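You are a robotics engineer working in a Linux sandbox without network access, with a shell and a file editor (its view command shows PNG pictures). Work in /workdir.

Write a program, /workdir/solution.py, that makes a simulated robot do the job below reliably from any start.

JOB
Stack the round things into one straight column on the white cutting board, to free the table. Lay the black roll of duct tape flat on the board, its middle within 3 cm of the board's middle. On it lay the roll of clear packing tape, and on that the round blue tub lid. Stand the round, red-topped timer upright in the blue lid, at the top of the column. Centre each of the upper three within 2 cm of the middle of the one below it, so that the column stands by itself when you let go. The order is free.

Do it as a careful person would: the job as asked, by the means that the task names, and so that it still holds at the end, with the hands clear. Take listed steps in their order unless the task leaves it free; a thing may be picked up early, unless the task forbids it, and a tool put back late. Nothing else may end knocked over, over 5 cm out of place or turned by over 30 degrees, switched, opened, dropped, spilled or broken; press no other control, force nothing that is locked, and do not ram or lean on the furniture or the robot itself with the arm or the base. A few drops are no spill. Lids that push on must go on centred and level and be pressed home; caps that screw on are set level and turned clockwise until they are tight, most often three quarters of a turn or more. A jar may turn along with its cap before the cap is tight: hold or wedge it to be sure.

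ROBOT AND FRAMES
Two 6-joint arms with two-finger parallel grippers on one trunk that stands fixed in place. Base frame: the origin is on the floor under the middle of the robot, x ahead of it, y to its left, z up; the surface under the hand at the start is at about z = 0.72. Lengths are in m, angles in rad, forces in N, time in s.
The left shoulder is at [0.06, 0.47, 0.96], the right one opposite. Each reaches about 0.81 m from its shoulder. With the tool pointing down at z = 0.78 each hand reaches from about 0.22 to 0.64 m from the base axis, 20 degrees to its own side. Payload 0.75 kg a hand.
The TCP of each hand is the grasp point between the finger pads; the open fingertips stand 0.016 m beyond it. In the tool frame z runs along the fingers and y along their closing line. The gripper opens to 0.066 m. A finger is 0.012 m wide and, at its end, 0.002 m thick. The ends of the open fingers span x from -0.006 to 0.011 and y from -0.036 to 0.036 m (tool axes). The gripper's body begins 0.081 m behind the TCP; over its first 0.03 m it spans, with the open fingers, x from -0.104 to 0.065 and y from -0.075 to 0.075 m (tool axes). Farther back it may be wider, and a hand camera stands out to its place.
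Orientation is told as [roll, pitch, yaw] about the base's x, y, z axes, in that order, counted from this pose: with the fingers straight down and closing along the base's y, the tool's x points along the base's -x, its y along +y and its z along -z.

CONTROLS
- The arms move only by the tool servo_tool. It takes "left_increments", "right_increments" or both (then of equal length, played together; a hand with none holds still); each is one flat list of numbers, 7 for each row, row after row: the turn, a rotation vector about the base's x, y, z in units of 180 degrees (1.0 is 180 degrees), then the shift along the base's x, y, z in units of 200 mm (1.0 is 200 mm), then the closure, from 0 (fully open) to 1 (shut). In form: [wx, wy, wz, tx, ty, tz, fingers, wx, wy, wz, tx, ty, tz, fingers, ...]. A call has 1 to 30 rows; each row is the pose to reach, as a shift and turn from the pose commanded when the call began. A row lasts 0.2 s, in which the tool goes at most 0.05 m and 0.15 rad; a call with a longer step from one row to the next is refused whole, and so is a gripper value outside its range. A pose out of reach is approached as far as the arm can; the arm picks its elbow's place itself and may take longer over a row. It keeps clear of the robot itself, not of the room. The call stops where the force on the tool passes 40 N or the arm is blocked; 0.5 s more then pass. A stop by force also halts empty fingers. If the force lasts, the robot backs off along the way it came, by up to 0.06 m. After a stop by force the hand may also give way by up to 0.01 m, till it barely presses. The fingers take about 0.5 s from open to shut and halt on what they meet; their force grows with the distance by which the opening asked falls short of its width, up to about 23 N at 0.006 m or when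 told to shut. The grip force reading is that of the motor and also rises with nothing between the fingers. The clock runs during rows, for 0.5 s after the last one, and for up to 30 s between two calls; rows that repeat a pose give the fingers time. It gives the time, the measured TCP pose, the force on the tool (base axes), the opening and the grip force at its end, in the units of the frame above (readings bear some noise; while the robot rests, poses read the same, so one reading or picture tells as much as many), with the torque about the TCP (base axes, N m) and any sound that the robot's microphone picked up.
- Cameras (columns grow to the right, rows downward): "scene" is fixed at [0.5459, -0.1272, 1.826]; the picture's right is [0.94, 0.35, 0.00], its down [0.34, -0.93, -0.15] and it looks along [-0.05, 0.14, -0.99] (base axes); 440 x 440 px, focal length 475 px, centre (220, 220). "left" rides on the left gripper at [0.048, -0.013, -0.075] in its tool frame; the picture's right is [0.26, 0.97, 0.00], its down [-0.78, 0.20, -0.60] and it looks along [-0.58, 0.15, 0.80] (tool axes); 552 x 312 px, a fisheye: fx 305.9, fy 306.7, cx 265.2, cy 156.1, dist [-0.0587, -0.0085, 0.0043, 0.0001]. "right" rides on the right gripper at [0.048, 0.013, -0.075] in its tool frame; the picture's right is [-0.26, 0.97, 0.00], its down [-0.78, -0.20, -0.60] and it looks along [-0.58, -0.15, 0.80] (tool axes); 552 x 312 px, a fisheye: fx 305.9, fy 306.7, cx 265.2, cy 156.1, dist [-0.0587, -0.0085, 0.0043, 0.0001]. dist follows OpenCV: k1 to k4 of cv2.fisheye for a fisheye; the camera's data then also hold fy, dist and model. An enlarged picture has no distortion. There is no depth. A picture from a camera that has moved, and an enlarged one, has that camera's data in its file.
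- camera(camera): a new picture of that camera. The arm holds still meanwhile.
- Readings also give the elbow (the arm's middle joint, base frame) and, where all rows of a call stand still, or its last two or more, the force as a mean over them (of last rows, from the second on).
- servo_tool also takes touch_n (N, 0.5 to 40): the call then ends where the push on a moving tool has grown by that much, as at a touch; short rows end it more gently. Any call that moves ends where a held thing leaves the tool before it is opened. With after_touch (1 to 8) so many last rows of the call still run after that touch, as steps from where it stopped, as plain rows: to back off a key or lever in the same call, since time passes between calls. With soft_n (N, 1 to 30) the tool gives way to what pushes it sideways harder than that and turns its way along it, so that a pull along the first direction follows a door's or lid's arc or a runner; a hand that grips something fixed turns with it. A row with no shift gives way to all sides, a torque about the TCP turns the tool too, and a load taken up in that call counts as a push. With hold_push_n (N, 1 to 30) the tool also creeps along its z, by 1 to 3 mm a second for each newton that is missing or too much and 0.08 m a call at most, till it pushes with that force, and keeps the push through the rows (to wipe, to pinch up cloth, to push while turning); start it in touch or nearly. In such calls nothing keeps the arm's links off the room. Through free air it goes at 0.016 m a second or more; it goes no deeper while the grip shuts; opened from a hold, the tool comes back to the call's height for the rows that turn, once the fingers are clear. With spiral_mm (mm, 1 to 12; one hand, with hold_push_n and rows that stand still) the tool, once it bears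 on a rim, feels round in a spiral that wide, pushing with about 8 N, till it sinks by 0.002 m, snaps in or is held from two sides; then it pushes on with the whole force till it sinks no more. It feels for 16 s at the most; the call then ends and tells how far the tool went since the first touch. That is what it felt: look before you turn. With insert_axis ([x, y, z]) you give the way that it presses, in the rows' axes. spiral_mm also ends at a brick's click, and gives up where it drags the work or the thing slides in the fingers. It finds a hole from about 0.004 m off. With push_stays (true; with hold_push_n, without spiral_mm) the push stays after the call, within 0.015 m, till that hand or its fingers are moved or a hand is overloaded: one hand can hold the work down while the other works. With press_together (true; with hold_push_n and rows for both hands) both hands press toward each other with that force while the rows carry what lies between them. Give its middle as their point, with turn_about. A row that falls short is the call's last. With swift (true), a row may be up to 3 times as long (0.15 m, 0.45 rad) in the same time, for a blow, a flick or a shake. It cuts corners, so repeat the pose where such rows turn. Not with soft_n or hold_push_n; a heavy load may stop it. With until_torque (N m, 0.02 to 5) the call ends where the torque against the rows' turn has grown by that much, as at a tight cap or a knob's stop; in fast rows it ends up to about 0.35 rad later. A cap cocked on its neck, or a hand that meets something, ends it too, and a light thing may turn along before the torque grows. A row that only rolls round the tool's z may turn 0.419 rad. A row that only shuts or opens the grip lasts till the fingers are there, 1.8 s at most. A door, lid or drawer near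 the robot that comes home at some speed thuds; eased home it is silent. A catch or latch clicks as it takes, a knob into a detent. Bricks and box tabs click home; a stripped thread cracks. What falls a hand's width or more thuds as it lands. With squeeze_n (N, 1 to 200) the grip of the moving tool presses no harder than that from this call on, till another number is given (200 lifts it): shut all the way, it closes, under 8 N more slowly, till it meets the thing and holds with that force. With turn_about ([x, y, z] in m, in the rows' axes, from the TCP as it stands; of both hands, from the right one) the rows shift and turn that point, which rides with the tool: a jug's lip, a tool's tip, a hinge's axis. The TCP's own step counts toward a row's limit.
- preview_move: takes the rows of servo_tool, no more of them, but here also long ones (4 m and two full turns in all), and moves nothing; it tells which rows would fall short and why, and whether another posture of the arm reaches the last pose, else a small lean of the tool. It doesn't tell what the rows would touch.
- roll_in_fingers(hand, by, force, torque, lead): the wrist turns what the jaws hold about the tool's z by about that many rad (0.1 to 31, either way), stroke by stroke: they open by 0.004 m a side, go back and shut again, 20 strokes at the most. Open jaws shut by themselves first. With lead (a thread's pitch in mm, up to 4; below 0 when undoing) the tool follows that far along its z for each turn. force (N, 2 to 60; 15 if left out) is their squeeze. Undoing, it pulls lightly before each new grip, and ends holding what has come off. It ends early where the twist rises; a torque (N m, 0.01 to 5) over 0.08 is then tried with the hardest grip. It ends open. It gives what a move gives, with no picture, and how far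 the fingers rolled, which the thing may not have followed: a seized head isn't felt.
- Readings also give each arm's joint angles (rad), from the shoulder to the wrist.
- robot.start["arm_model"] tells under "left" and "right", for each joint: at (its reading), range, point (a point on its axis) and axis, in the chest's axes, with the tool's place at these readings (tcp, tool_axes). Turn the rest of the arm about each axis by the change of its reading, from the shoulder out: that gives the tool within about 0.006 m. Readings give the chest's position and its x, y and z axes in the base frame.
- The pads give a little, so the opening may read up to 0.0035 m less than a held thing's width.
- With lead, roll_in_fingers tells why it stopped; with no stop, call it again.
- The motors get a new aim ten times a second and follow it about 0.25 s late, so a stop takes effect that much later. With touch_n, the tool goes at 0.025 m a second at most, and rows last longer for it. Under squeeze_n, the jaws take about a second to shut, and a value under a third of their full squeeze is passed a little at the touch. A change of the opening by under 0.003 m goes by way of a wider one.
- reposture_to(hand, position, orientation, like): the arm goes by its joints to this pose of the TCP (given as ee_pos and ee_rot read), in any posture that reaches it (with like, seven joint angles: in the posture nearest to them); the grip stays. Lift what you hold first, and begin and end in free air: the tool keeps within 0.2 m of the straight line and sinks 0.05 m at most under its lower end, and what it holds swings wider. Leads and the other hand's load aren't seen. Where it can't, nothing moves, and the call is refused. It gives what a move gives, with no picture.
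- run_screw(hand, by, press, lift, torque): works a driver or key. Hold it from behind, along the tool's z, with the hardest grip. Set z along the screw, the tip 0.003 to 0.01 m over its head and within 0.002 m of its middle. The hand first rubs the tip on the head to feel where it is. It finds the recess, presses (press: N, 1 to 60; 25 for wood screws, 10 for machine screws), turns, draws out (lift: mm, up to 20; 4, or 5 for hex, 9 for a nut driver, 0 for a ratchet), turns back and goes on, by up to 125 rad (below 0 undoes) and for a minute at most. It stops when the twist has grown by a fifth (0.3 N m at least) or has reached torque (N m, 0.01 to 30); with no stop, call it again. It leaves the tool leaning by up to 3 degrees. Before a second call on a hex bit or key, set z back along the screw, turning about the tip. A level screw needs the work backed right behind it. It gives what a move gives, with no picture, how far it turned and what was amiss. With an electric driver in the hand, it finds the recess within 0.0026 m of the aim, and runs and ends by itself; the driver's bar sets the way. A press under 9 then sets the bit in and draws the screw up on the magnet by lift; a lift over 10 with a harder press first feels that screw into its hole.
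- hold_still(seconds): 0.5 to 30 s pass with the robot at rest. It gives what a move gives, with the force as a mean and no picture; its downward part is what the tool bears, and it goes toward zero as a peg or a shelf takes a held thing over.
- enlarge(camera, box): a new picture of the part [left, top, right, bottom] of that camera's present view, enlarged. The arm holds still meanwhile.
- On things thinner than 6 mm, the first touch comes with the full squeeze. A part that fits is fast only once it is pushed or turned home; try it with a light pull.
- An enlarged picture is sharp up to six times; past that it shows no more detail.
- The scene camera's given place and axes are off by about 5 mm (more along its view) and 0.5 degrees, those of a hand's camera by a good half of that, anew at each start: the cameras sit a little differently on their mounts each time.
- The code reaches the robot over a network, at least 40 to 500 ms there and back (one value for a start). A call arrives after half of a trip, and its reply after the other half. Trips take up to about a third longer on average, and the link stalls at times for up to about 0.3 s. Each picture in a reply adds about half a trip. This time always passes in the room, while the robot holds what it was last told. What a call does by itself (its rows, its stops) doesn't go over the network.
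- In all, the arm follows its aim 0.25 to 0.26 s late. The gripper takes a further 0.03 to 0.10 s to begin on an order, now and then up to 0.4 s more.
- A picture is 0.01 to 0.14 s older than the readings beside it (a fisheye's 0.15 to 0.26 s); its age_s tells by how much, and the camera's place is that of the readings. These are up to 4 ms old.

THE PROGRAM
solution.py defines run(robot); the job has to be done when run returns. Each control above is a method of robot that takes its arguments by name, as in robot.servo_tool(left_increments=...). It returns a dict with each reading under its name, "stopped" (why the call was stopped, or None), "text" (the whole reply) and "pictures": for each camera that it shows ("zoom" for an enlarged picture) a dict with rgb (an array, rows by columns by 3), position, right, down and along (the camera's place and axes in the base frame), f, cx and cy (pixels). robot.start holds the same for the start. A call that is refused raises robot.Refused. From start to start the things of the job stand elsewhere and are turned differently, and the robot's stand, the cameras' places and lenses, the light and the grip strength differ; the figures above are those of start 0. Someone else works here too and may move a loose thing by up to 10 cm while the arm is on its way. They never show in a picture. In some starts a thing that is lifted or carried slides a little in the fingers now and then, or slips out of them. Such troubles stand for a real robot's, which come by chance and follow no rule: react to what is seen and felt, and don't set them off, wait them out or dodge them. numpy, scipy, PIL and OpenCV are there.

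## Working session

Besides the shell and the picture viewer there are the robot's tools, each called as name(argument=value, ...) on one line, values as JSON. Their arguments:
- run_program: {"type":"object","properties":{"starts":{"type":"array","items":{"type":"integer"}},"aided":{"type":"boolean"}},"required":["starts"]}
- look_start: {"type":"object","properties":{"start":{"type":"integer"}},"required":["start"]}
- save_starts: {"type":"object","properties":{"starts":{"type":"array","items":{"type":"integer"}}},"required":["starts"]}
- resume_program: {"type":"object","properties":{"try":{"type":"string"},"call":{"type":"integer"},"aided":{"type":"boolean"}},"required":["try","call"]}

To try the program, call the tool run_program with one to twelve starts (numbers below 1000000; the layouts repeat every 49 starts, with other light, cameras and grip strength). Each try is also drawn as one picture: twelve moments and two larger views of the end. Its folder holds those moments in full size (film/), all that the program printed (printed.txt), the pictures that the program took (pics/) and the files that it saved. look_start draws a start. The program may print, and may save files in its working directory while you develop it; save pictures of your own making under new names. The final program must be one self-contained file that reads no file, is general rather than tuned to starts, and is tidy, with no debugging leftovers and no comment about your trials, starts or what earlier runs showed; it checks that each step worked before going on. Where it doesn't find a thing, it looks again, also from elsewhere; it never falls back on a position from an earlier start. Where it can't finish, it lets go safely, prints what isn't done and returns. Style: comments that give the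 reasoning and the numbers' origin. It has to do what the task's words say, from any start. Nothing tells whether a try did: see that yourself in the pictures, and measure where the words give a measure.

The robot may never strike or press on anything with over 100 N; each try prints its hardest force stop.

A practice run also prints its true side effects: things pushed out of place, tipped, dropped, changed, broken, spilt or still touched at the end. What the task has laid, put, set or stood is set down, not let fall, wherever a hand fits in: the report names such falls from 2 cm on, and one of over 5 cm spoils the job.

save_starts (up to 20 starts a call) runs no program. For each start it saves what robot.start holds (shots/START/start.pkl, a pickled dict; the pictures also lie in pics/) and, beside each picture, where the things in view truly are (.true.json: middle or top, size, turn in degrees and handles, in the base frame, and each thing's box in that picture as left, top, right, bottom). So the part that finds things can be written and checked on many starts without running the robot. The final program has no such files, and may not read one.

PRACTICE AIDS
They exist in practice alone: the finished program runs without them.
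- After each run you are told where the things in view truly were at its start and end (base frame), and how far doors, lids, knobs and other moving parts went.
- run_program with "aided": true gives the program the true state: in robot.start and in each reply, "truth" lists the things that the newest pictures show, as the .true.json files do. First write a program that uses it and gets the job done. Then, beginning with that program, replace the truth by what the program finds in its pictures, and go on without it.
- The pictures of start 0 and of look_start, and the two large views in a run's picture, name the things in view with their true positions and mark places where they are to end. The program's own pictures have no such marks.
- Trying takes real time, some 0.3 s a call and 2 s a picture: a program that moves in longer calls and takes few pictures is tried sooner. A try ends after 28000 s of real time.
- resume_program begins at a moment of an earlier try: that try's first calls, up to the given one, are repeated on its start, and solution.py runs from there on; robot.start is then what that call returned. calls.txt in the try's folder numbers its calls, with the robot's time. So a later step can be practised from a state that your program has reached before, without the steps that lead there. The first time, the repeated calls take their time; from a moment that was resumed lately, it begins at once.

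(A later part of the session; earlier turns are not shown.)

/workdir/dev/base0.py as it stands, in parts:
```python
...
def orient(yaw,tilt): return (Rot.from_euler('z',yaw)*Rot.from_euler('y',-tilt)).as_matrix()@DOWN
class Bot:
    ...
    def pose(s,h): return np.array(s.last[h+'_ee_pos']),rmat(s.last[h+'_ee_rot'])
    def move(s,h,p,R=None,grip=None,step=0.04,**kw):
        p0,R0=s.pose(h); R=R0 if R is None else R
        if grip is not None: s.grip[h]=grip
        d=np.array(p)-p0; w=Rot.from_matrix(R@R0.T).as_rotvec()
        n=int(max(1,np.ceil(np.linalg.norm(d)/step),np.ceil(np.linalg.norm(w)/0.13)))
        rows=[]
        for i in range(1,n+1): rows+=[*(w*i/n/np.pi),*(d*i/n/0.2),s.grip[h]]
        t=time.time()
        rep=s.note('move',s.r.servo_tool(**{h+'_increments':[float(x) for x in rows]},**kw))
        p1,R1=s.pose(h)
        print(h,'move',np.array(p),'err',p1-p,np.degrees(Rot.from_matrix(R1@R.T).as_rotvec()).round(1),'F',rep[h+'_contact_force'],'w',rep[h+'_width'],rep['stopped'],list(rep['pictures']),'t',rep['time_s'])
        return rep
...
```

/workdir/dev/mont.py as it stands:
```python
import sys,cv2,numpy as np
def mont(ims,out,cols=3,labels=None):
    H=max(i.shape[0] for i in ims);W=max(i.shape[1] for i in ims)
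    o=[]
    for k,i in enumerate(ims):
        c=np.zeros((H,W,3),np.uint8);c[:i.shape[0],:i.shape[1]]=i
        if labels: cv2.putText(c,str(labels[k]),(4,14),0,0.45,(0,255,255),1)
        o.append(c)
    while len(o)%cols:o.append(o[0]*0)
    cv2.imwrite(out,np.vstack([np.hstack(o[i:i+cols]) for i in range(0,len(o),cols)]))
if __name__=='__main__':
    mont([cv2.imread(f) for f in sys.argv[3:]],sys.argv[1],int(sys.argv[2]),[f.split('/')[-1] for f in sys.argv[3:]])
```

run_program(starts=[0], aided=true)

```text
start 0: the program ran to its end; ended at 137 s after 149 calls; force stops 0; side effects: none; picture: runs/004_start0/film.png
truly, at the start (base frame, m): duct tape middle [0.681, 0.3, 0.744], turned -73.0 degrees; cutting board top [0.479, -0.006, 0.731], turned -88.0 degrees; packing tape roll middle [0.332, 0.326, 0.744], turned 116.0 degrees; tub lid middle [0.565, -0.283, 0.729], turned 90.0 degrees; kitchen timer middle [0.354, -0.324, 0.737], turned -108.0 degrees; cutting board middle [0.479, -0.006, 0.726], turned -88.0 degrees; loose tape end middle [0.32, 0.256, 0.744], turned to 0.0 degrees (shut -12.0, open 100.0); steel ruler middle [0.456, 0.201, 0.721], turned -179.0 degrees; tape strip middle [0.594, 0.423, 0.72], turned -110.0 degrees; timer dial middle [0.354, -0.324, 0.768], turned to 0.0 degrees (shut 0.0, open 355.0)
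truly, at the end (base frame, m): duct tape middle [0.478, -0.003, 0.755], turned -89.0 degrees; packing tape roll middle [0.477, -0.004, 0.803], turned 93.0 degrees; tub lid middle [0.481, 0.002, 0.837], turned 117.0 degrees; kitchen timer middle [0.354, -0.324, 0.737], turned -108.0 degrees; loose tape end middle [0.44, -0.065, 0.803], turned to 1.1 degrees (shut -12.0, open 100.0); cutting board middle [0.479, -0.006, 0.726], turned -88.0 degrees; steel ruler middle [0.456, 0.201, 0.721], turned -179.0 degrees; timer dial middle [0.354, -0.324, 0.768], turned to 0.0 degrees (shut 0.0, open 355.0)
truly, parts that move: loose tape end turns from -12 (shut) to 100 (open) degrees: 0 at the start, 0 to 1.1 on the way, 1.1 at the end; timer dial turns from 0 (shut) to 355 (open) degrees: 0 at the start, 0 to 0 on the way, 0 at the end; tape machine cover turns from 0 (shut) to 105 (open) degrees: -0 at the start, -0 to -0 on the way, -0 at the end; end of the middle tape strip turns from 0 (shut) to 150 (open) degrees: -24 at the start, -24 to -24 on the way, -24 at the end; bend of the front tape strip turns from 0 (shut) to 100 (open) degrees: -0.2 at the start, -0.2 to -0.2 on the way, -0.2 at the end; end of the front tape strip turns from 0 (shut) to 150 (open) degrees: -0.1 at the start, -0.1 to -0.1 on the way, -0.1 at the end; end of the back tape strip turns from 0 (shut) to 150 (open) degrees: -23.9 at the start, -23.9 to -23.9 on the way, -23.9 at the end
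w 0.0659 None [] t 117.7
right move [ 0.5764 -0.336   0.8008] err [-0.0017 -0.0012 -0.0036] [-0.2  0.4 -0. ] F [-4.5, -2.4, 0.7] w 0.0659 None [] t 118.6
right move [ 0.5764 -0.336   0.8008] err [-0.0034  0.     -0.0043] [-0.3  0.8 -0.1] F [-6.4, -2.9, 0.1] w 0.0659 None [] t 119.4
right move [ 0.581  -0.3346  0.742 ] err [0.0002 0.0014 0.0065] [ 0.2  0.1 -0. ] F [-12.6, -3.1, 6.4] w 0.0659 None [] t 120.5
right move [ 0.581  -0.3346  0.742 ] err [0.0021 0.0016 0.0013] [ 0.1 -0.6  0.2] F [-5.7, -2.5, 6.2] w 0.0659 None [] t 121.3
right move [ 0.581  -0.3346  0.742 ] err [0.0026 0.0016 0.0014] [ 0.1 -0.9  0.3] F [-1.0, 2.3, 4.5] w 0.0659 None [] t 122.2
right move [ 0.581  -0.3346  0.742 ] err [ 0.0001 -0.     -0.0005] [-0.2  0.1 -0.1] F [-4.0, -1.7, 4.1] w 0.0659 None [] t 123.0
  grip 1.0 w 0.0026 f 22.8 F [-6.5, -0.5, 4.2] None
>> closed tub lid [0.566, -0.283, 0.729] tilt 0 yaw 88.0 [0.72, 0.739] in tool [0.0048 0.0539 0.0111] world [-0.0148  0.0518 -0.0121]
right move [ 0.581  -0.3346  0.792 ] err [-0.0037 -0.001  -0.0178] [-0.3  1.7  0.1] F [13.4, 3.9, -9.3] w 0.0025 None [] t 126.7
>> lifted tub lid [0.563, -0.284, 0.76] tilt 2 yaw 88.0 [0.748, 0.772] in tool [0.0051 0.0535 0.0136] world [-0.0143  0.0516 -0.0142]
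right move [ 0.5177 -0.0436  0.8895] err [ 0.0038 -0.0045  0.0121] [ 0.8 -1.1 -0.6] F [-18.0, -14.6, -1.1] w 0.0025 None [] t 129.4
right move [ 0.5177 -0.0436  0.8895] err [-0.0001  0.0008  0.0001] [-0.2  0.   0.2] F [-16.9, -16.6, -0.9] w 0.0025 None [] t 130.4
>> carried tub lid [0.479, -0.001, 0.873] tilt 2 yaw 117.0 [0.861, 0.885] in tool [0.005  0.0568 0.0161] world [-0.0386  0.0418 -0.0166]
right move [ 0.5177 -0.0436  0.8645] err [0.0015 0.0028 0.0065] [ 0.2 -0.2  0.2] F [3.5, 3.8, 5.0] w 0.0025 None [] t 131.5
right move [ 0.5177 -0.0436  0.8345] err [0.0013 0.003  0.0158] [ 0.9 -0.7 -0.1] F [-5.9, -5.8, -1.7] w 0.0025 stopped in row 8 (right hand): the force on the tool changed by as much as was asked; the commanded pose now lies on the row's line, as far along as the tool got [] t 133.7
>> down tub lid [0.481, 0.002, 0.837] tilt 0 yaw 117.0 [0.827, 0.846] in tool [0.0032 0.0569 0.0136] world [-0.038   0.0426 -0.0133]
  grip 0.3 w 0.0465 f 0.0 F [-3.5, -4.7, -1.9] None
right move [ 0.5177 -0.0436  0.9495] err [ 0.0005 -0.0001 -0.0209] [-1.3  1.3 -0.1] F [-2.2, -2.3, -7.8] w 0.0465 None [] t 137.0
>> released tub lid [0.481, 0.002, 0.837] tilt 0 yaw 117.0 [0.827, 0.846] in tool [0.0352 0.0585 0.0848] world [-0.0372  0.0457 -0.0916]
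```

```bash
cd /workdir; grep -E '>>|grip|stopped in' runs/004_start0/printed.txt | cut -c1-170; python3 - <<'E'
import pickle,sys,cv2
sys.path.insert(0,'dev')
from mont import mont
L=pickle.load(open('runs/004_start0/log.pkl','rb'))
ims=[];lab=[]
for i,(t,r) in enumerate(L):
    for c,p in r['pictures'].items():
        if c in('left','right') and t in('pre','lifted'): ims.append(p['rgb'][:,:,::-1]);lab.append(f'{i} {t}')
mont(ims,'dev/a.png',3,lab)
E
```

```text
  grip 1.0 w 0.0228 f 23.0 F [-2.0, 1.3, 6.6] None
>> closed duct tape [0.679, 0.3, 0.745] tilt 1 yaw -76.0 [0.72, 0.77] in tool [ 0.0097 -0.0492  0.0054] world [-0.0176 -0.0461 -0.0105]
>> lifted duct tape [0.671, 0.3, 0.759] tilt 4 yaw -72.0 [0.731, 0.788] in tool [ 0.0106 -0.049   0.0105] world [-0.0166 -0.0463 -0.0143]
>> carried duct tape [0.598, 0.298, 0.786] tilt 6 yaw -73.0 [0.755, 0.817] in tool [ 0.0091 -0.0502  0.0101] world [-0.0166 -0.0474 -0.0135]
left move [0.6142 0.3459 0.739 ] err [ 0.0018 -0.0007  0.0238] [-0.3 -0.8  0.3] F [10.3, -1.4, -3.0] w 0.0207 stopped in row 5 (left hand): the force on the tool changed 
>> down duct tape [0.599, 0.297, 0.75] tilt 6 yaw -72.0 [0.718, 0.781] in tool [ 0.0092 -0.0511  0.0092] world [-0.017  -0.0482 -0.0128]
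  grip 0.3 w 0.0464 f 0.1 F [2.7, 0.5, -0.8] None
>> released duct tape [0.599, 0.297, 0.744] tilt 0 yaw -63.0 [0.72, 0.768] in tool [ 0.0485 -0.0513  0.0812] world [-0.0118 -0.0499 -0.0946]
  grip 1.0 w 0.0251 f 22.7 F [-10.1, 1.5, 6.3] None
>> closed duct tape [0.599, 0.297, 0.744] tilt 0 yaw -64.0 [0.72, 0.768] in tool [ 0.0083 -0.0485  0.0052] world [-0.0159 -0.0459 -0.0095]
>> lifted duct tape [0.596, 0.295, 0.771] tilt 1 yaw -61.0 [0.745, 0.796] in tool [ 0.0077 -0.0513  0.0083] world [-0.015  -0.0491 -0.0112]
>> carried duct tape [0.58, 0.298, 0.784] tilt 3 yaw -61.0 [0.756, 0.812] in tool [ 0.0064 -0.0503  0.0089] world [-0.0131 -0.0486 -0.0107]
left move [0.5942 0.3459 0.739 ] err [-0.0014 -0.0014  0.0327] [-0.5 -0.9 -0.1] F [-1.0, 2.6, -3.5] w 0.024 stopped in row 5 (left hand): the force on the tool changed by
>> down duct tape [0.58, 0.296, 0.762] tilt 4 yaw -61.0 [0.732, 0.791] in tool [ 0.0057 -0.0501  0.0084] world [-0.0128 -0.0485 -0.0097]
  grip 0.3 w 0.0467 f 0.0 F [-6.5, 1.1, -1.5] None
>> released duct tape [0.58, 0.296, 0.744] tilt 0 yaw -63.0 [0.72, 0.768] in tool [ 0.0696 -0.0499  0.072 ] world [-0.0131 -0.049  -0.0997]
  grip 1.0 w 0.0171 f 23.1 F [-24.0, 5.8, 3.0] None
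>> closed duct tape [0.582, 0.296, 0.744] tilt 0 yaw -61.0 [0.72, 0.768] in tool [-0.0015 -0.0466  0.0098] world [-0.0123 -0.045  -0.0096]
>> lifted duct tape [0.574, 0.3, 0.767] tilt 2 yaw -60.0 [0.74, 0.793] in tool [-0.0011 -0.0458  0.0095] world [-0.0129 -0.044  -0.0095]
>> carried duct tape [0.583, 0.301, 0.785] tilt 1 yaw -60.0 [0.76, 0.81] in tool [-0.0023 -0.0466  0.0099] world [-0.0115 -0.0452 -0.0101]
left move [0.5942 0.3459 0.739 ] err [ 0.0061 -0.0009  0.045 ] [-0.8 -2.2 -0. ] F [-8.8, 2.1, -1.5] w 0.0171 stopped in row 4 (left hand): the force on the tool changed b
>> down duct tape [0.589, 0.3, 0.774] tilt 3 yaw -60.0 [0.746, 0.803] in tool [-0.0021 -0.0463  0.0102] world [-0.0113 -0.045  -0.01  ]
  grip 0.3 w 0.0463 f 0.0 F [-8.7, 2.8, -1.0] None
>> released duct tape [0.59, 0.3, 0.744] tilt 0 yaw -61.0 [0.72, 0.768] in tool [-0.0139 -0.0444  0.0948] world [-0.0028 -0.0462 -0.0949]
  grip 1.0 w 0.0187 f 23.0 F [-10.1, 2.4, 6.2] None
>> closed duct tape [0.59, 0.299, 0.744] tilt 0 yaw -61.0 [0.72, 0.768] in tool [ 0.0062 -0.048   0.0083] world [-0.0164 -0.0452 -0.0101]
>> lifted duct tape [0.58, 0.302, 0.77] tilt 3 yaw -61.0 [0.742, 0.798] in tool [ 0.0071 -0.0476  0.0077] world [-0.0181 -0.0442 -0.0096]
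>> carried duct tape [0.479, -0.002, 0.795] tilt 0 yaw -89.0 [0.771, 0.819] in tool [ 0.0068 -0.0458  0.008 ] world [-0.0352 -0.0295 -0.0101]
left move [0.5134 0.0274 0.7505] err [-0.0004 -0.0007  0.0267] [0.2 0.2 0.1] F [-3.6, 3.8, -2.5] w 0.0185 stopped in row 2 (left hand): the force on the tool changed by a
>> down duct tape [0.478, -0.003, 0.768] tilt 0 yaw -89.0 [0.743, 0.792] in tool [ 0.0065 -0.0458  0.0073] world [-0.035  -0.0297 -0.0092]
  grip 0.3 w 0.0465 f 0.0 F [-8.4, 9.3, -0.4] None
>> released duct tape [0.478, -0.003, 0.755] tilt 0 yaw -89.0 [0.731, 0.779] in tool [ 0.0348 -0.0446  0.0863] world [-0.0329 -0.0302 -0.093 ]
  grip 1.0 w 0.0172 f 23.0 F [-8.1, 0.7, 3.9] None
>> closed packing tape roll [0.33, 0.325, 0.744] tilt 1 yaw 113.0 [0.72, 0.769] in tool [ 0.002  -0.0468  0.01  ] world [-0.0151 -0.0447 -0.0082]
>> lifted packing tape roll [0.337, 0.323, 0.789] tilt 2 yaw 114.0 [0.763, 0.814] in tool [ 0.0019 -0.0466  0.0088] world [-0.0148 -0.0443 -0.0084]
>> carried packing tape roll [0.473, 0.011, 0.835] tilt 4 yaw 94.0 [0.807, 0.864] in tool [ 0.0017 -0.0438  0.0097] world [-0.0269 -0.0344 -0.0102]
>> down packing tape roll [0.477, -0.004, 0.807] tilt 3 yaw 93.0 [0.779, 0.834] in tool [ 0.001  -0.0441  0.0094] world [-0.0273 -0.0347 -0.0094]
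  grip 0.3 w 0.046 f 0.1 F [-0.7, 1.4, -0.3] None
>> released packing tape roll [0.477, -0.004, 0.803] tilt 0 yaw 93.0 [0.779, 0.827] in tool [ 0.0151 -0.0431  0.0274] world [-0.0277 -0.0318 -0.0324]
  grip 1.0 w 0.0026 f 22.8 F [-6.5, -0.5, 4.2] None
>> closed tub lid [0.566, -0.283, 0.729] tilt 0 yaw 88.0 [0.72, 0.739] in tool [0.0048 0.0539 0.0111] world [-0.0148  0.0518 -0.0121]
>> lifted tub lid [0.563, -0.284, 0.76] tilt 2 yaw 88.0 [0.748, 0.772] in tool [0.0051 0.0535 0.0136] world [-0.0143  0.0516 -0.0142]
>> carried tub lid [0.479, -0.001, 0.873] tilt 2 yaw 117.0 [0.861, 0.885] in tool [0.005  0.0568 0.0161] world [-0.0386  0.0418 -0.0166]
right move [ 0.5177 -0.0436  0.8345] err [0.0013 0.003  0.0158] [ 0.9 -0.7 -0.1] F [-5.9, -5.8, -1.7] w 0.0025 stopped in row 8 (right hand): the force on the tool change
>> down tub lid [0.481, 0.002, 0.837] tilt 0 yaw 117.0 [0.827, 0.846] in tool [0.0032 0.0569 0.0136] world [-0.038   0.0426 -0.0133]
  grip 0.3 w 0.0465 f 0.0 F [-3.5, -4.7, -1.9] None
>> released tub lid [0.481, 0.002, 0.837] tilt 0 yaw 117.0 [0.827, 0.846] in tool [0.0352 0.0585 0.0848] world [-0.0372  0.0457 -0.0916]
```

View /workdir/dev/a.png

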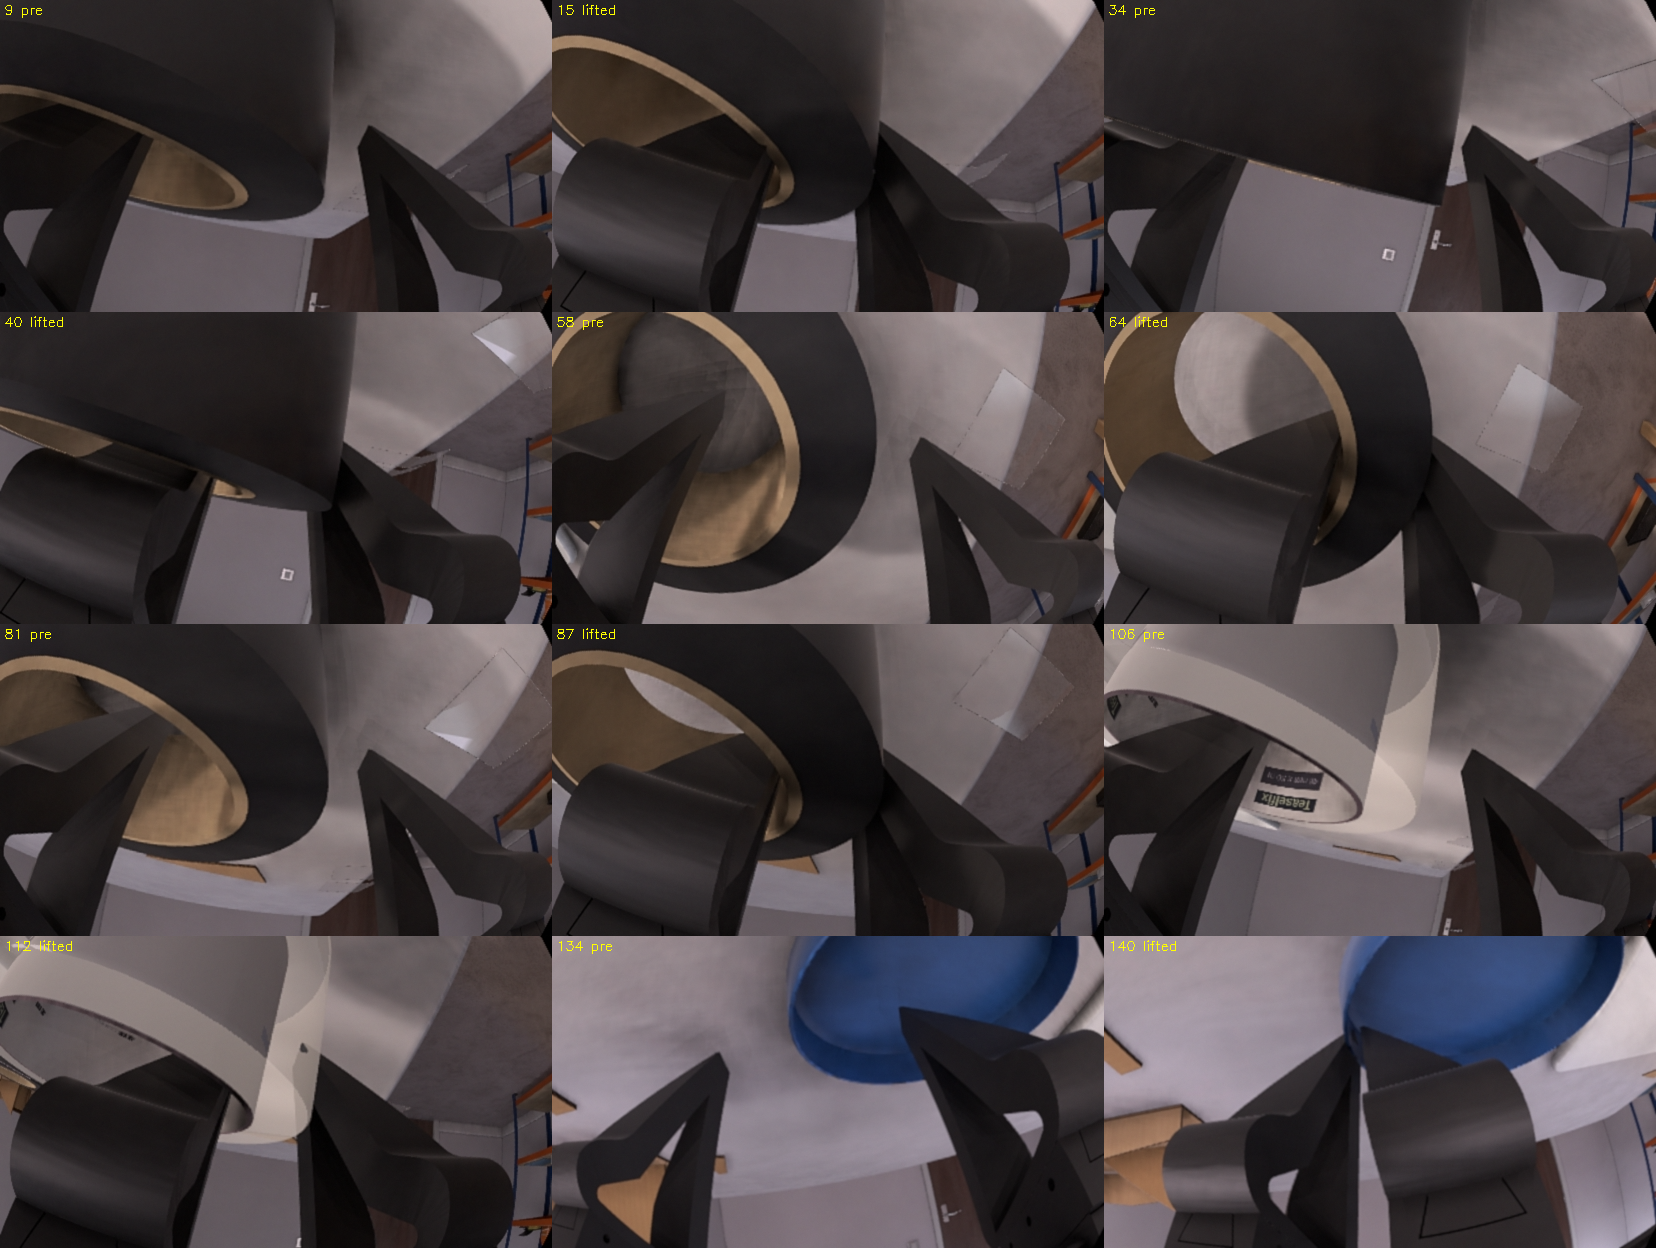

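View /workdir/runs/004_start0/film.png

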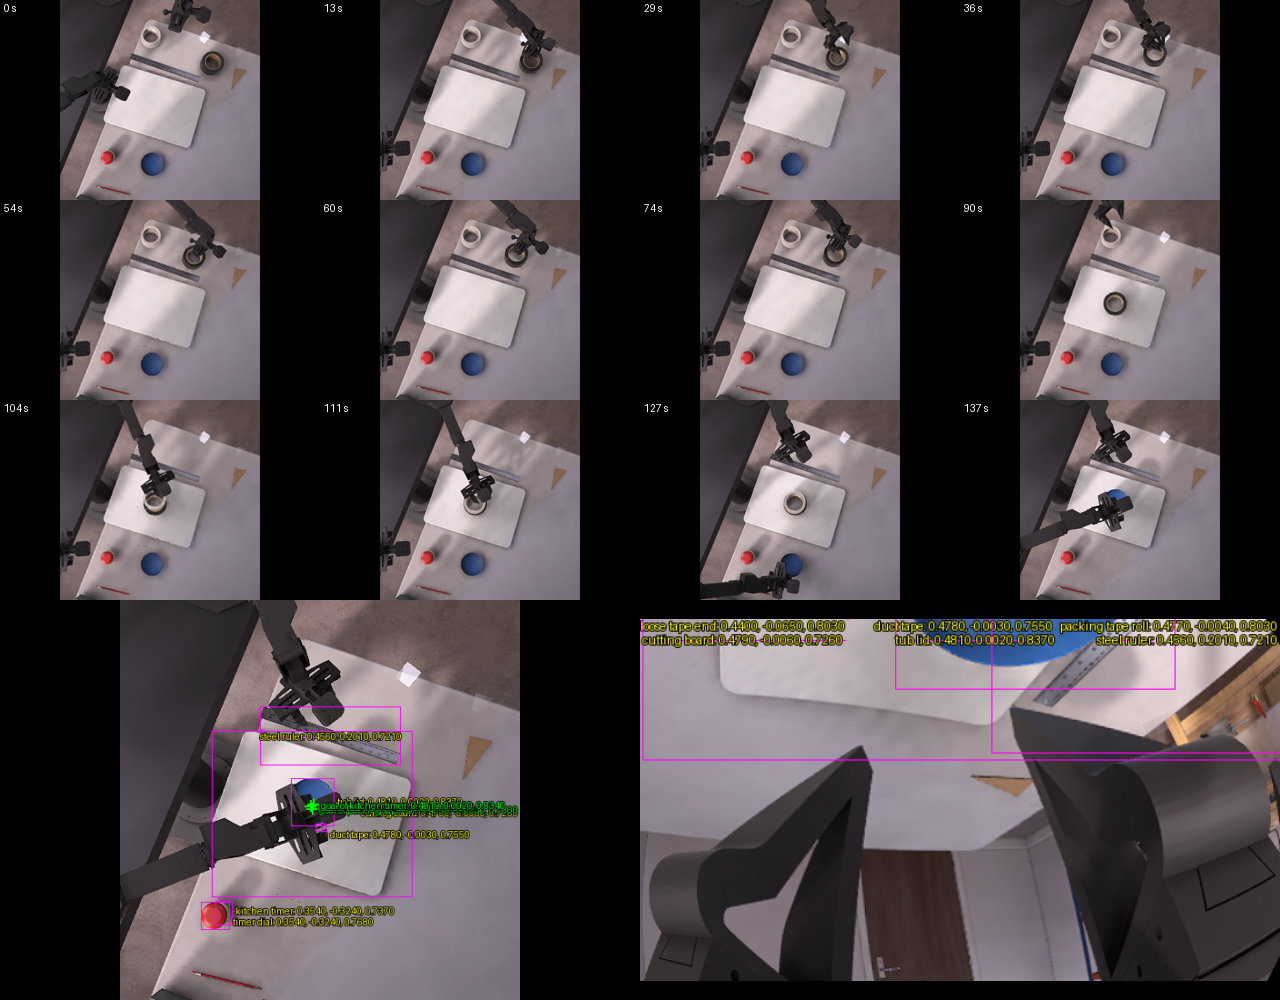

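```bash
cd /workdir; cat > dev/e3.py <<'E'
def run(robot):
    b=Bot(robot); rng=np.random.default_rng(1); data=[]
    cmd={h:b.pose(h) for h in('left','right')}
    def go(T,n=None):
        rows={}; N=1
        for h in T:
            d=T[h][0]-cmd[h][0]; w=Rot.from_matrix(T[h][1]@cmd[h][1].T).as_rotvec()
            N=int(max(N,np.ceil(np.linalg.norm(d)/0.03),np.ceil(np.linalg.norm(w)/0.1),2)); rows[h]=(w,d)
        a={h+'_increments':[float(x) for i in range(1,N+1) for x in [*(w*i/N/np.pi),*(d*i/N/0.2),0]] for h,(w,d) in rows.items()}
        r=robot.servo_tool(**a); cmd.update(T); data.append((dict(cmd),r))
        if r['stopped']: print(r['stopped'])
    try:
        for k in range(10):
            T={}
            for h,s in(('left',1),('right',-1)):
                az=-s*rng.uniform(-0.2,0.6); tilt=rng.uniform(0,0.7); r=rng.uniform(0.35,0.55)+0.2*np.sin(tilt)
                T[h]=(np.array([0.06+r*np.cos(az),s*0.47+r*np.sin(az),rng.uniform(0.87,0.93)]),orient(az+rng.uniform(-.3,.3),tilt))
                T[h][0][1]=s*max(s*T[h][0][1],0.13)
            go(T)
            for j in range(5):
                go({h:(cmd[h][0]+rng.normal(0,0.008,3),cmd[h][1]) for h in cmd})
            r=robot.hold_still(seconds=2); data.append((dict(cmd),r))
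    finally: pickle.dump((robot.start,data),open('fr.pkl','wb'))
E
cat dev/base0.py dev/e3.py > solution.py
```

```text
(no output)
```

run_program(starts=[0,1,2])

```text
start 0: the program ran to its end; ended at 104 s after 70 calls; force stops 0; side effects: none; picture: runs/005_start0/film.png
truly, at the start (base frame, m): duct tape middle [0.681, 0.3, 0.744], turned -73.0 degrees; cutting board top [0.479, -0.006, 0.731], turned -88.0 degrees; packing tape roll middle [0.332, 0.326, 0.744], turned 116.0 degrees; tub lid middle [0.565, -0.283, 0.729], turned 90.0 degrees; kitchen timer middle [0.354, -0.324, 0.737], turned -108.0 degrees; cutting board middle [0.479, -0.006, 0.726], turned -88.0 degrees; loose tape end middle [0.32, 0.256, 0.744], turned to 0.0 degrees (shut -12.0, open 100.0); steel ruler middle [0.456, 0.201, 0.721], turned -179.0 degrees; tape strip middle [0.594, 0.423, 0.72], turned -110.0 degrees; timer dial middle [0.354, -0.324, 0.768], turned to 0.0 degrees (shut 0.0, open 355.0)
truly, at the end (base frame, m): duct tape middle [0.681, 0.3, 0.744], turned -73.0 degrees; cutting board top [0.479, -0.006, 0.731], turned -88.0 degrees; packing tape roll middle [0.332, 0.326, 0.744], turned 116.0 degrees; tub lid middle [0.565, -0.283, 0.729], turned 90.0 degrees; kitchen timer middle [0.354, -0.324, 0.737], turned -108.0 degrees; tape strip middle [0.594, 0.423, 0.72], turned -110.0 degrees; timer dial middle [0.354, -0.324, 0.768], turned to 0.0 degrees (shut 0.0, open 355.0); pencil middle [0.43, -0.465, 0.724], turned 7.0 degrees; cardboard strip middle [0.575, -0.485, 0.722], turned 3.0 degrees; tape machine cover middle [0.363, -0.605, 0.799], turned to -0.0 degrees (shut 0.0, open 105.0); tape machine middle [0.408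, -0.605, 0.76], turned -90.0 degrees; steel ruler middle [0.456, 0.201, 0.721], turned -179.0 degrees; three-cornered cardboard offcut middle [0.845, 0.27, 0.722], turned -82.0 degrees; tapered cardboard offcut middle [0.809, -0.435, 0.722], turned -10.0 degrees; loose tape end middle [0.32, 0.256, 0.744], turned to 0.0 degrees (shut -12.0, open 100.0); cutting board middle [0.479, -0.006, 0.726], turned -88.0 degrees
truly, parts that move: loose tape end turns from -12 (shut) to 100 (open) degrees: 0 at the start, 0 to 0 on the way, 0 at the end; timer dial turns from 0 (shut) to 355 (open) degrees: 0 at the start, 0 to 0 on the way, 0 at the end; tape machine cover turns from 0 (shut) to 105 (open) degrees: -0 at the start, -0 to -0 on the way, -0 at the end; tape machine lever turns from 0 (shut) to 65 (open) degrees: -0 at the start, -0 to -0 on the way, -0 at the end; glue gun switch slides from 0 (shut) to 7 (open) mm: 0 at the start, 0 to 0 on the way, 0 at the end

start 1: the program ran to its end; ended at 103 s after 70 calls; force stops 0; side effects: none; picture: runs/005_start1/film.png
truly, at the start (base frame, m): duct tape middle [0.67, 0.301, 0.744], turned 88.0 degrees; cutting board top [0.525, -0.048, 0.731], turned -88.0 degrees; packing tape roll middle [0.419, 0.355, 0.744], turned 41.0 degrees; tub lid middle [0.69, -0.357, 0.729], turned -89.0 degrees; kitchen timer middle [0.418, -0.36, 0.737], turned -99.0 degrees; loose tape end middle [0.348, 0.347, 0.744], turned to 0.0 degrees (shut -12.0, open 100.0); steel ruler middle [0.502, 0.158, 0.721], turned -180.0 degrees; tape strip middle [0.594, 0.422, 0.72], turned -110.0 degrees; timer dial middle [0.418, -0.36, 0.768], turned to 0.0 degrees (shut 0.0, open 355.0); cutting board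 middle [0.525, -0.048, 0.726], turned -88.0 degrees
truly, at the end (base frame, m): duct tape middle [0.67, 0.301, 0.744], turned 88.0 degrees; cutting board top [0.525, -0.048, 0.731], turned -88.0 degrees; packing tape roll middle [0.419, 0.355, 0.744], turned 41.0 degrees; tub lid middle [0.69, -0.357, 0.729], turned -89.0 degrees; kitchen timer middle [0.418, -0.36, 0.737], turned -99.0 degrees; timer dial middle [0.418, -0.36, 0.768], turned to 0.0 degrees (shut 0.0, open 355.0); tape strip middle [0.594, 0.422, 0.72], turned -110.0 degrees; pencil middle [0.43, -0.465, 0.724], turned 7.0 degrees; cardboard strip middle [0.575, -0.485, 0.722], turned 3.0 degrees; loose tape end middle [0.348, 0.347, 0.744], turned to 0.0 degrees (shut -12.0, open 100.0); tape machine cover middle [0.363, -0.605, 0.799], turned to -0.0 degrees (shut 0.0, open 105.0); tape machine middle [0.408, -0.605, 0.76], turned -90.0 degrees; cutting board middle [0.525, -0.048, 0.726], turned -88.0 degrees; three-cornered cardboard offcut middle [0.845, 0.27, 0.722], turned -82.0 degrees; tapered cardboard offcut middle [0.809, -0.435, 0.722], turned -10.0 degrees; tape machine lever middle [0.418, -0.695, 0.833], turned to -0.0 degrees (shut 0.0, open 65.0)
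truly, parts that move: loose tape end turns from -12 (shut) to 100 (open) degrees: 0 at the start, 0 to 0 on the way, 0 at the end; timer dial turns from 0 (shut) to 355 (open) degrees: 0 at the start, 0 to 0 on the way, 0 at the end; tape machine cover turns from 0 (shut) to 105 (open) degrees: -0 at the start, -0 to -0 on the way, -0 at the end; tape machine lever turns from 0 (shut) to 65 (open) degrees: -0 at the start, -0 to -0 on the way, -0 at the end

start 2: the program ran to its end; ended at 103 s after 70 calls; force stops 0; side effects: none; picture: runs/005_start2/film.png
truly, at the start (base frame, m): duct tape middle [0.675, 0.358, 0.744], turned 157.0 degrees; cutting board top [0.529, -0.075, 0.731], turned -88.0 degrees; packing tape roll middle [0.492, 0.235, 0.744], turned -102.0 degrees; tub lid middle [0.723, -0.336, 0.729], turned 100.0 degrees; kitchen timer middle [0.491, -0.306, 0.737], turned 41.0 degrees; cutting board middle [0.529, -0.075, 0.726], turned -88.0 degrees; timer dial middle [0.491, -0.306, 0.768], turned to 0.0 degrees (shut 0.0, open 355.0); steel ruler middle [0.506, 0.132, 0.721], turned -180.0 degrees; pencil middle [0.48, -0.415, 0.724], turned 7.0 degrees
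truly, at the end (base frame, m): duct tape middle [0.675, 0.358, 0.744], turned 157.0 degrees; cutting board top [0.529, -0.075, 0.731], turned -88.0 degrees; packing tape roll middle [0.492, 0.235, 0.744], turned -102.0 degrees; tub lid middle [0.723, -0.336, 0.729], turned 100.0 degrees; kitchen timer middle [0.491, -0.306, 0.737], turned 41.0 degrees; timer dial middle [0.491, -0.306, 0.768], turned to 0.0 degrees (shut 0.0, open 355.0); tape strip middle [0.644, 0.472, 0.72], turned -110.0 degrees; pencil middle [0.48, -0.415, 0.724], turned 7.0 degrees; cardboard strip middle [0.625, -0.435, 0.722], turned 3.0 degrees; loose tape end middle [0.545, 0.283, 0.744], turned to 0.0 degrees (shut -12.0, open 100.0); tape machine cover middle [0.413, -0.555, 0.799], turned to -0.0 degrees (shut 0.0, open 105.0); tape machine middle [0.458, -0.555, 0.76], turned -90.0 degrees; tape machine lever middle [0.468, -0.645, 0.833], turned to -0.0 degrees (shut 0.0, open 65.0); cutting board middle [0.529, -0.075, 0.726], turned -88.0 degrees; three-cornered cardboard offcut middle [0.895, 0.32, 0.722], turned -82.0 degrees; tape strip middle [0.926, 0.47, 0.72], turned -93.0 degrees
truly, parts that move: timer dial turns from 0 (shut) to 355 (open) degrees: 0 at the start, 0 to 0 on the way, 0 at the end; loose tape end turns from -12 (shut) to 100 (open) degrees: 0 at the start, 0 to 0 on the way, 0 at the end; end of the front tape strip turns from 0 (shut) to 150 (open) degrees: -0.1 at the start, -0.1 to -0.1 on the way, -0.1 at the end; tape machine cover turns from 0 (shut) to 105 (open) degrees: -0 at the start, -0 to -0 on the way, -0 at the end; tape machine lever turns from 0 (shut) to 65 (open) degrees: -0 at the start, -0 to -0 on the way, -0 at the end; glue gun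 switch slides from 0 (shut) to 7 (open) mm: 0 at the start, 0 to 0 on the way, 0 at the end; glue gun trigger turns from 0 (shut) to 20 (open) degrees: -0 at the start, -0 to -0 on the way, -0 at the end
```

```bash
cd /workdir; cat > dev/kin.py <<'E'
import numpy as np
from scipy.spatial.transform import Rotation as Rot
DOWN=np.diag([-1.,1.,-1.])
def rmat(rpy): return Rot.from_euler('xyz',rpy).as_matrix()@DOWN
J6=[0,1,3,4,5,6]
class Kin:
    def __init__(s,start,h):
        m=start['arm_model'][h]; C=np.array(start['chest axes']).T; c=np.array(start['chest position'])
        s.at=np.array(m['at'])[J6]; s.pt=c+np.array(m['point'])[J6]@C.T; s.ax=np.array(m['axis'])[J6]@C.T
        s.ax/=np.linalg.norm(s.ax,axis=1)[:,None]
        s.tcp=c+C@np.array(m['tcp']); s.R=Rot.from_matrix(C@np.array(m['tool_axes']).T).as_matrix(); s.rng=np.array(m['range'])[J6]
    def fk(s,q):
        R=np.eye(3);t=np.zeros(3);P=[];A=[]
        for a,p,d in zip(s.ax,s.pt,q-s.at):
            P.append(R@p+t);A.append(R@a)
            r=Rot.from_rotvec(a*d).as_matrix(); t=t+R@(p-r@p); R=R@r
        x=R@s.tcp+t; A=np.array(A)
        return x,R@s.R,np.vstack([np.cross(A,x-np.array(P)).T,A.T])
    def ik(s,p,R,q):
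        q=q.copy()
        for _ in range(30):
            x,r,J=s.fk(q); e=np.r_[p-x,Rot.from_matrix(R@r.T).as_rotvec()]
            if abs(e).max()<1e-6:break
            q+=np.clip(np.linalg.solve(J.T@J+1e-6*np.eye(6),J.T@e),-.3,.3)
        return q
E
python3 - <<'E'
import pickle,sys,numpy as np
sys.path.insert(0,'dev')
from kin import *
import matplotlib; matplotlib.use('Agg'); import matplotlib.pyplot as plt
np.set_printoptions(precision=4,suppress=True,linewidth=200)
fig,ax=plt.subplots(4,6,figsize=(18,11))
for st in range(3):
  start,data=pickle.load(open(f'runs/005_start{st}/fr.pkl','rb'))
  for hi,h in enumerate(['left','right']):
    k=Kin(start,h);lag=[];tau=[];dq=[];fe=[];qp=k.at
    for cmd,r in data:
        q=np.array(r[h+'_joint angles'])[J6]; x,R,J=k.fk(q)
        fe.append(np.r_[x-r[h+'_ee_pos'],Rot.from_matrix(R@rmat(r[h+'_ee_rot']).T).as_rotvec()])
        qm=k.ik(np.array(r[h+'_ee_pos']),rmat(r[h+'_ee_rot']),q)
        qc=k.ik(*cmd[h],q); lag.append(qc-qm); tau.append(J.T@np.r_[r[h+'_contact_force'],r[h+'_moment']]); dq.append(qm-qp); qp=qm
    lag,tau,dq=map(np.array,(lag,tau,dq))
    print(st,h,'fk err',np.mean(fe,0),np.std(fe,0))
    print('   hold drift',np.abs(dq[6::7]).max(0))
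    for j in range(6):
        ax[hi*2,j].plot(np.clip(dq[:,j],-.06,.06),lag[:,j],'.'); ax[hi*2+1,j].plot(lag[:,j],tau[:,j],'.')
for a in ax.flat:a.grid()
plt.tight_layout();plt.savefig('dev/a.png',dpi=90)
E
```

```text
Traceback (most recent call last):
  File "<stdin>", line 4, in <module>
ModuleNotFoundError: No module named 'matplotlib'
```

View /workdir/dev/a.png

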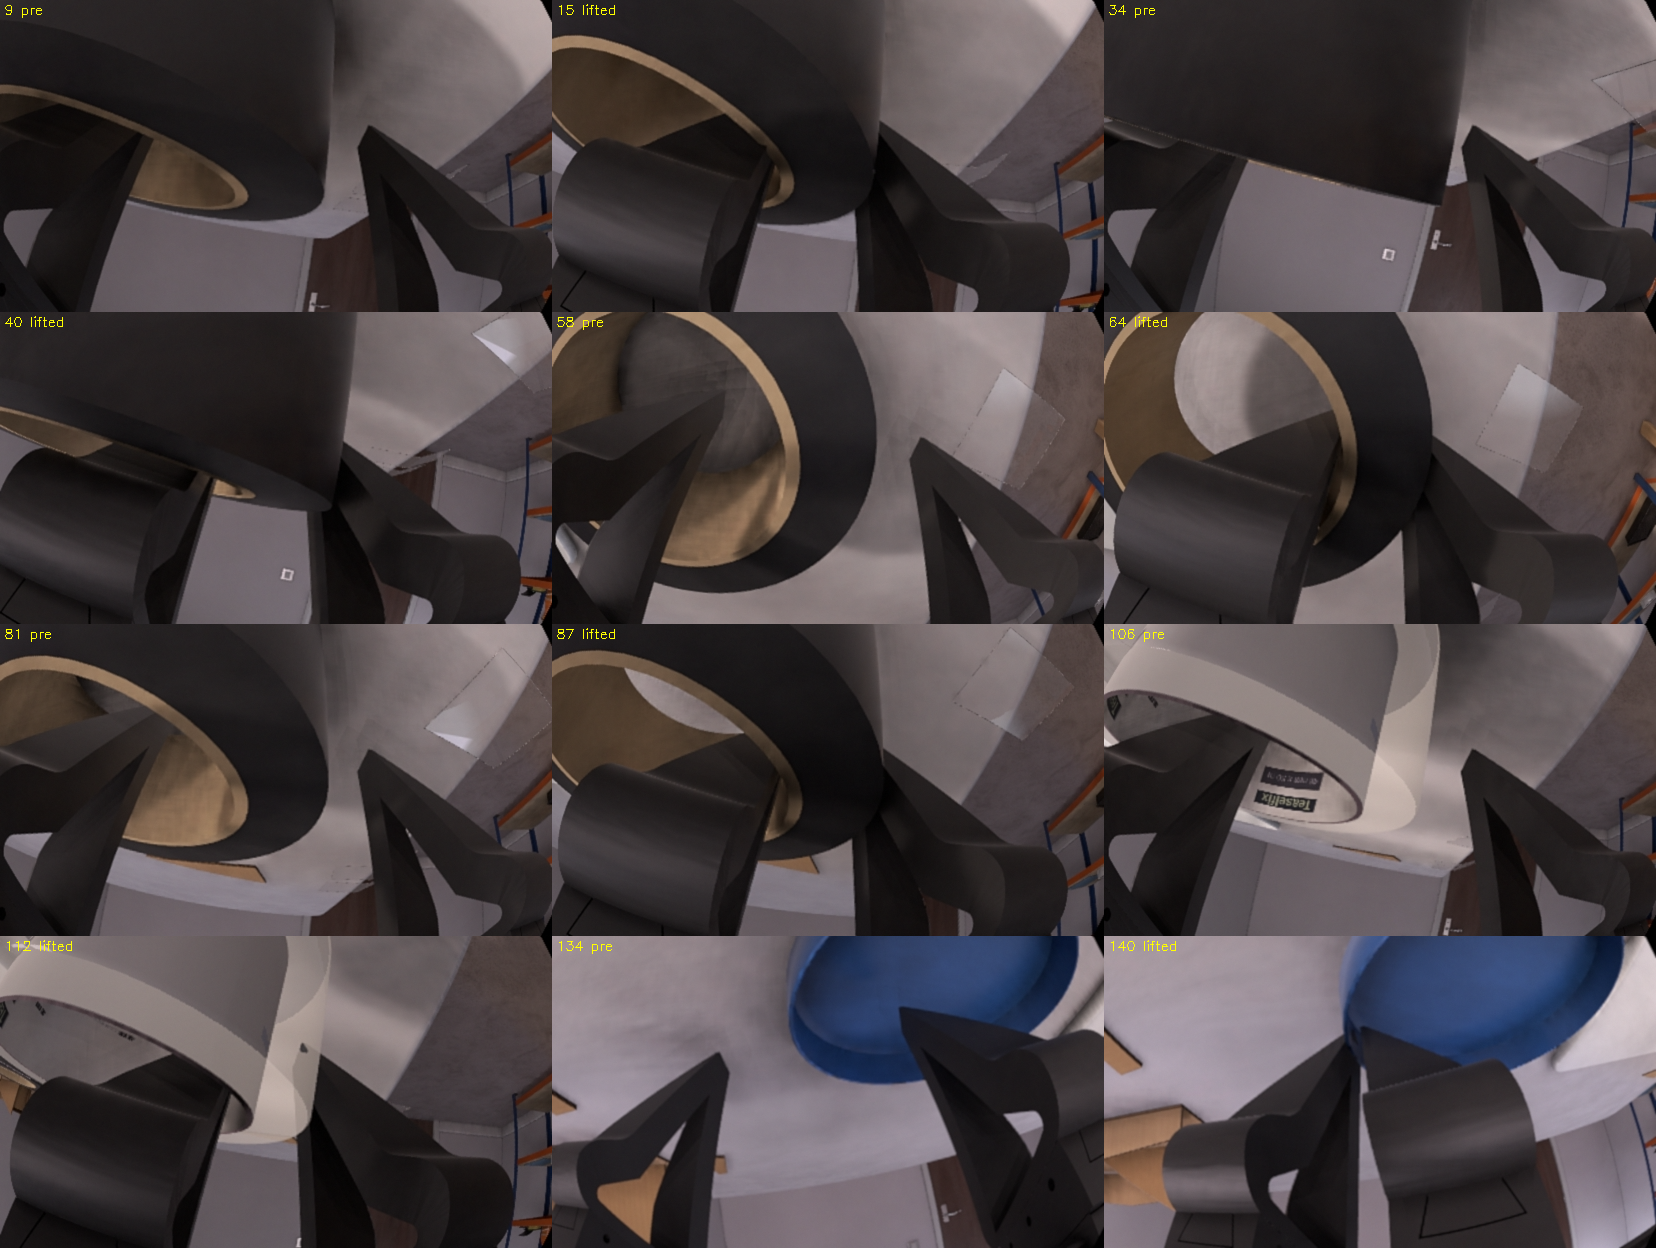

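```bash
cd /workdir; cat > dev/plot.py <<'E'
import numpy as np,cv2
COL=[(200,0,0),(0,140,0),(0,0,220),(0,150,200),(150,0,150),(100,100,100)]
def panel(series,W=260,H=200):
    im=np.full((H,W,3),255,np.uint8)
    X=np.concatenate([s[0] for s in series]);Y=np.concatenate([s[1] for s in series])
    x0,x1,y0,y1=X.min(),X.max()+1e-9,Y.min(),Y.max()+1e-9
    f=lambda x,y:(int(5+(x-x0)/(x1-x0)*(W-10)),int(H-5-(y-y0)/(y1-y0)*(H-20)))
    cv2.line(im,f(x0,0),f(x1,0),(200,200,200));cv2.line(im,f(0,y0),f(0,y1),(200,200,200))
    for k,(x,y) in enumerate(series):
        for a,b in zip(x,y): cv2.circle(im,f(a,b),2,COL[k%6],-1)
    cv2.putText(im,f'x {x0:.3f}..{x1:.3f} y {y0:.3f}..{y1:.3f}',(2,11),0,0.38,(0,0,0)); cv2.rectangle(im,(0,0),(W-1,H-1),(0,0,0))
    return im
E
python3 - <<'E'
import pickle,sys,numpy as np
sys.path.insert(0,'dev')
from kin import *
from plot import *
np.set_printoptions(precision=4,suppress=True,linewidth=200)
S=[[[] for j in range(6)] for i in range(4)]
for st in range(3):
  start,data=pickle.load(open(f'runs/005_start{st}/fr.pkl','rb'))
  for hi,h in enumerate(['left','right']):
    k=Kin(start,h);lag=[];tau=[];dq=[];fe=[];qp=k.at
    for cmd,r in data:
        q=np.array(r[h+'_joint angles'])[J6]; x,R,J=k.fk(q)
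        fe.append(np.r_[x-r[h+'_ee_pos'],Rot.from_matrix(R@rmat(r[h+'_ee_rot']).T).as_rotvec()])
        qm=k.ik(np.array(r[h+'_ee_pos']),rmat(r[h+'_ee_rot']),q)
        qc=k.ik(*cmd[h],q); lag.append(qc-qm); tau.append(J.T@np.r_[r[h+'_contact_force'],r[h+'_moment']]); dq.append(qm-qp); qp=qm
    lag,tau,dq=map(np.array,(lag,tau,dq))
    print(st,h,'fk err',np.mean(fe,0),np.std(fe,0))
    print('   hold drift',np.abs(dq[6::7]).max(0))
    for j in range(6):
        S[hi*2][j].append((np.clip(dq[:,j],-.06,.06),lag[:,j])); S[hi*2+1][j].append((lag[:,j],tau[:,j]))
cv2.imwrite('dev/p.png',np.vstack([np.hstack([panel(s) for s in r]) for r in S]))
E
```

```text
0 left fk err [-0.0002  0.      0.      0.0001 -0.0001 -0.    ] [0.0002 0.0003 0.0004 0.0008 0.0011 0.001 ]
   hold drift [0.0009 0.002  0.0045 0.0027 0.0042 0.0042]
0 right fk err [-0.0002  0.      0.      0.0002 -0.0001 -0.0002] [0.0003 0.0003 0.0003 0.0009 0.0012 0.0011]
   hold drift [0.0016 0.0028 0.0051 0.0054 0.0042 0.0061]
1 left fk err [ 0.0001 -0.0001  0.0002 -0.0002 -0.0001 -0.0002] [0.0003 0.0003 0.0004 0.0009 0.0012 0.0011]
   hold drift [0.0011 0.0021 0.0045 0.0038 0.004  0.0035]
1 right fk err [-0.0001 -0.0001  0.0001 -0.0003  0.0002  0.0001] [0.0002 0.0004 0.0003 0.0009 0.001  0.0011]
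   hold drift [0.0012 0.0025 0.0035 0.0017 0.0029 0.0019]
2 left fk err [ 0.     -0.0003 -0.     -0.0001  0.     -0.0003] [0.0003 0.0003 0.0004 0.0008 0.001  0.0012]
   hold drift [0.0025 0.0024 0.0046 0.004  0.0045 0.005 ]
2 right fk err [-0.     -0.0002 -0.     -0.0002 -0.0002 -0.0001] [0.0003 0.0003 0.0004 0.0009 0.0012 0.0011]
   hold drift [0.0012 0.0019 0.004  0.0025 0.0028 0.0042]
```

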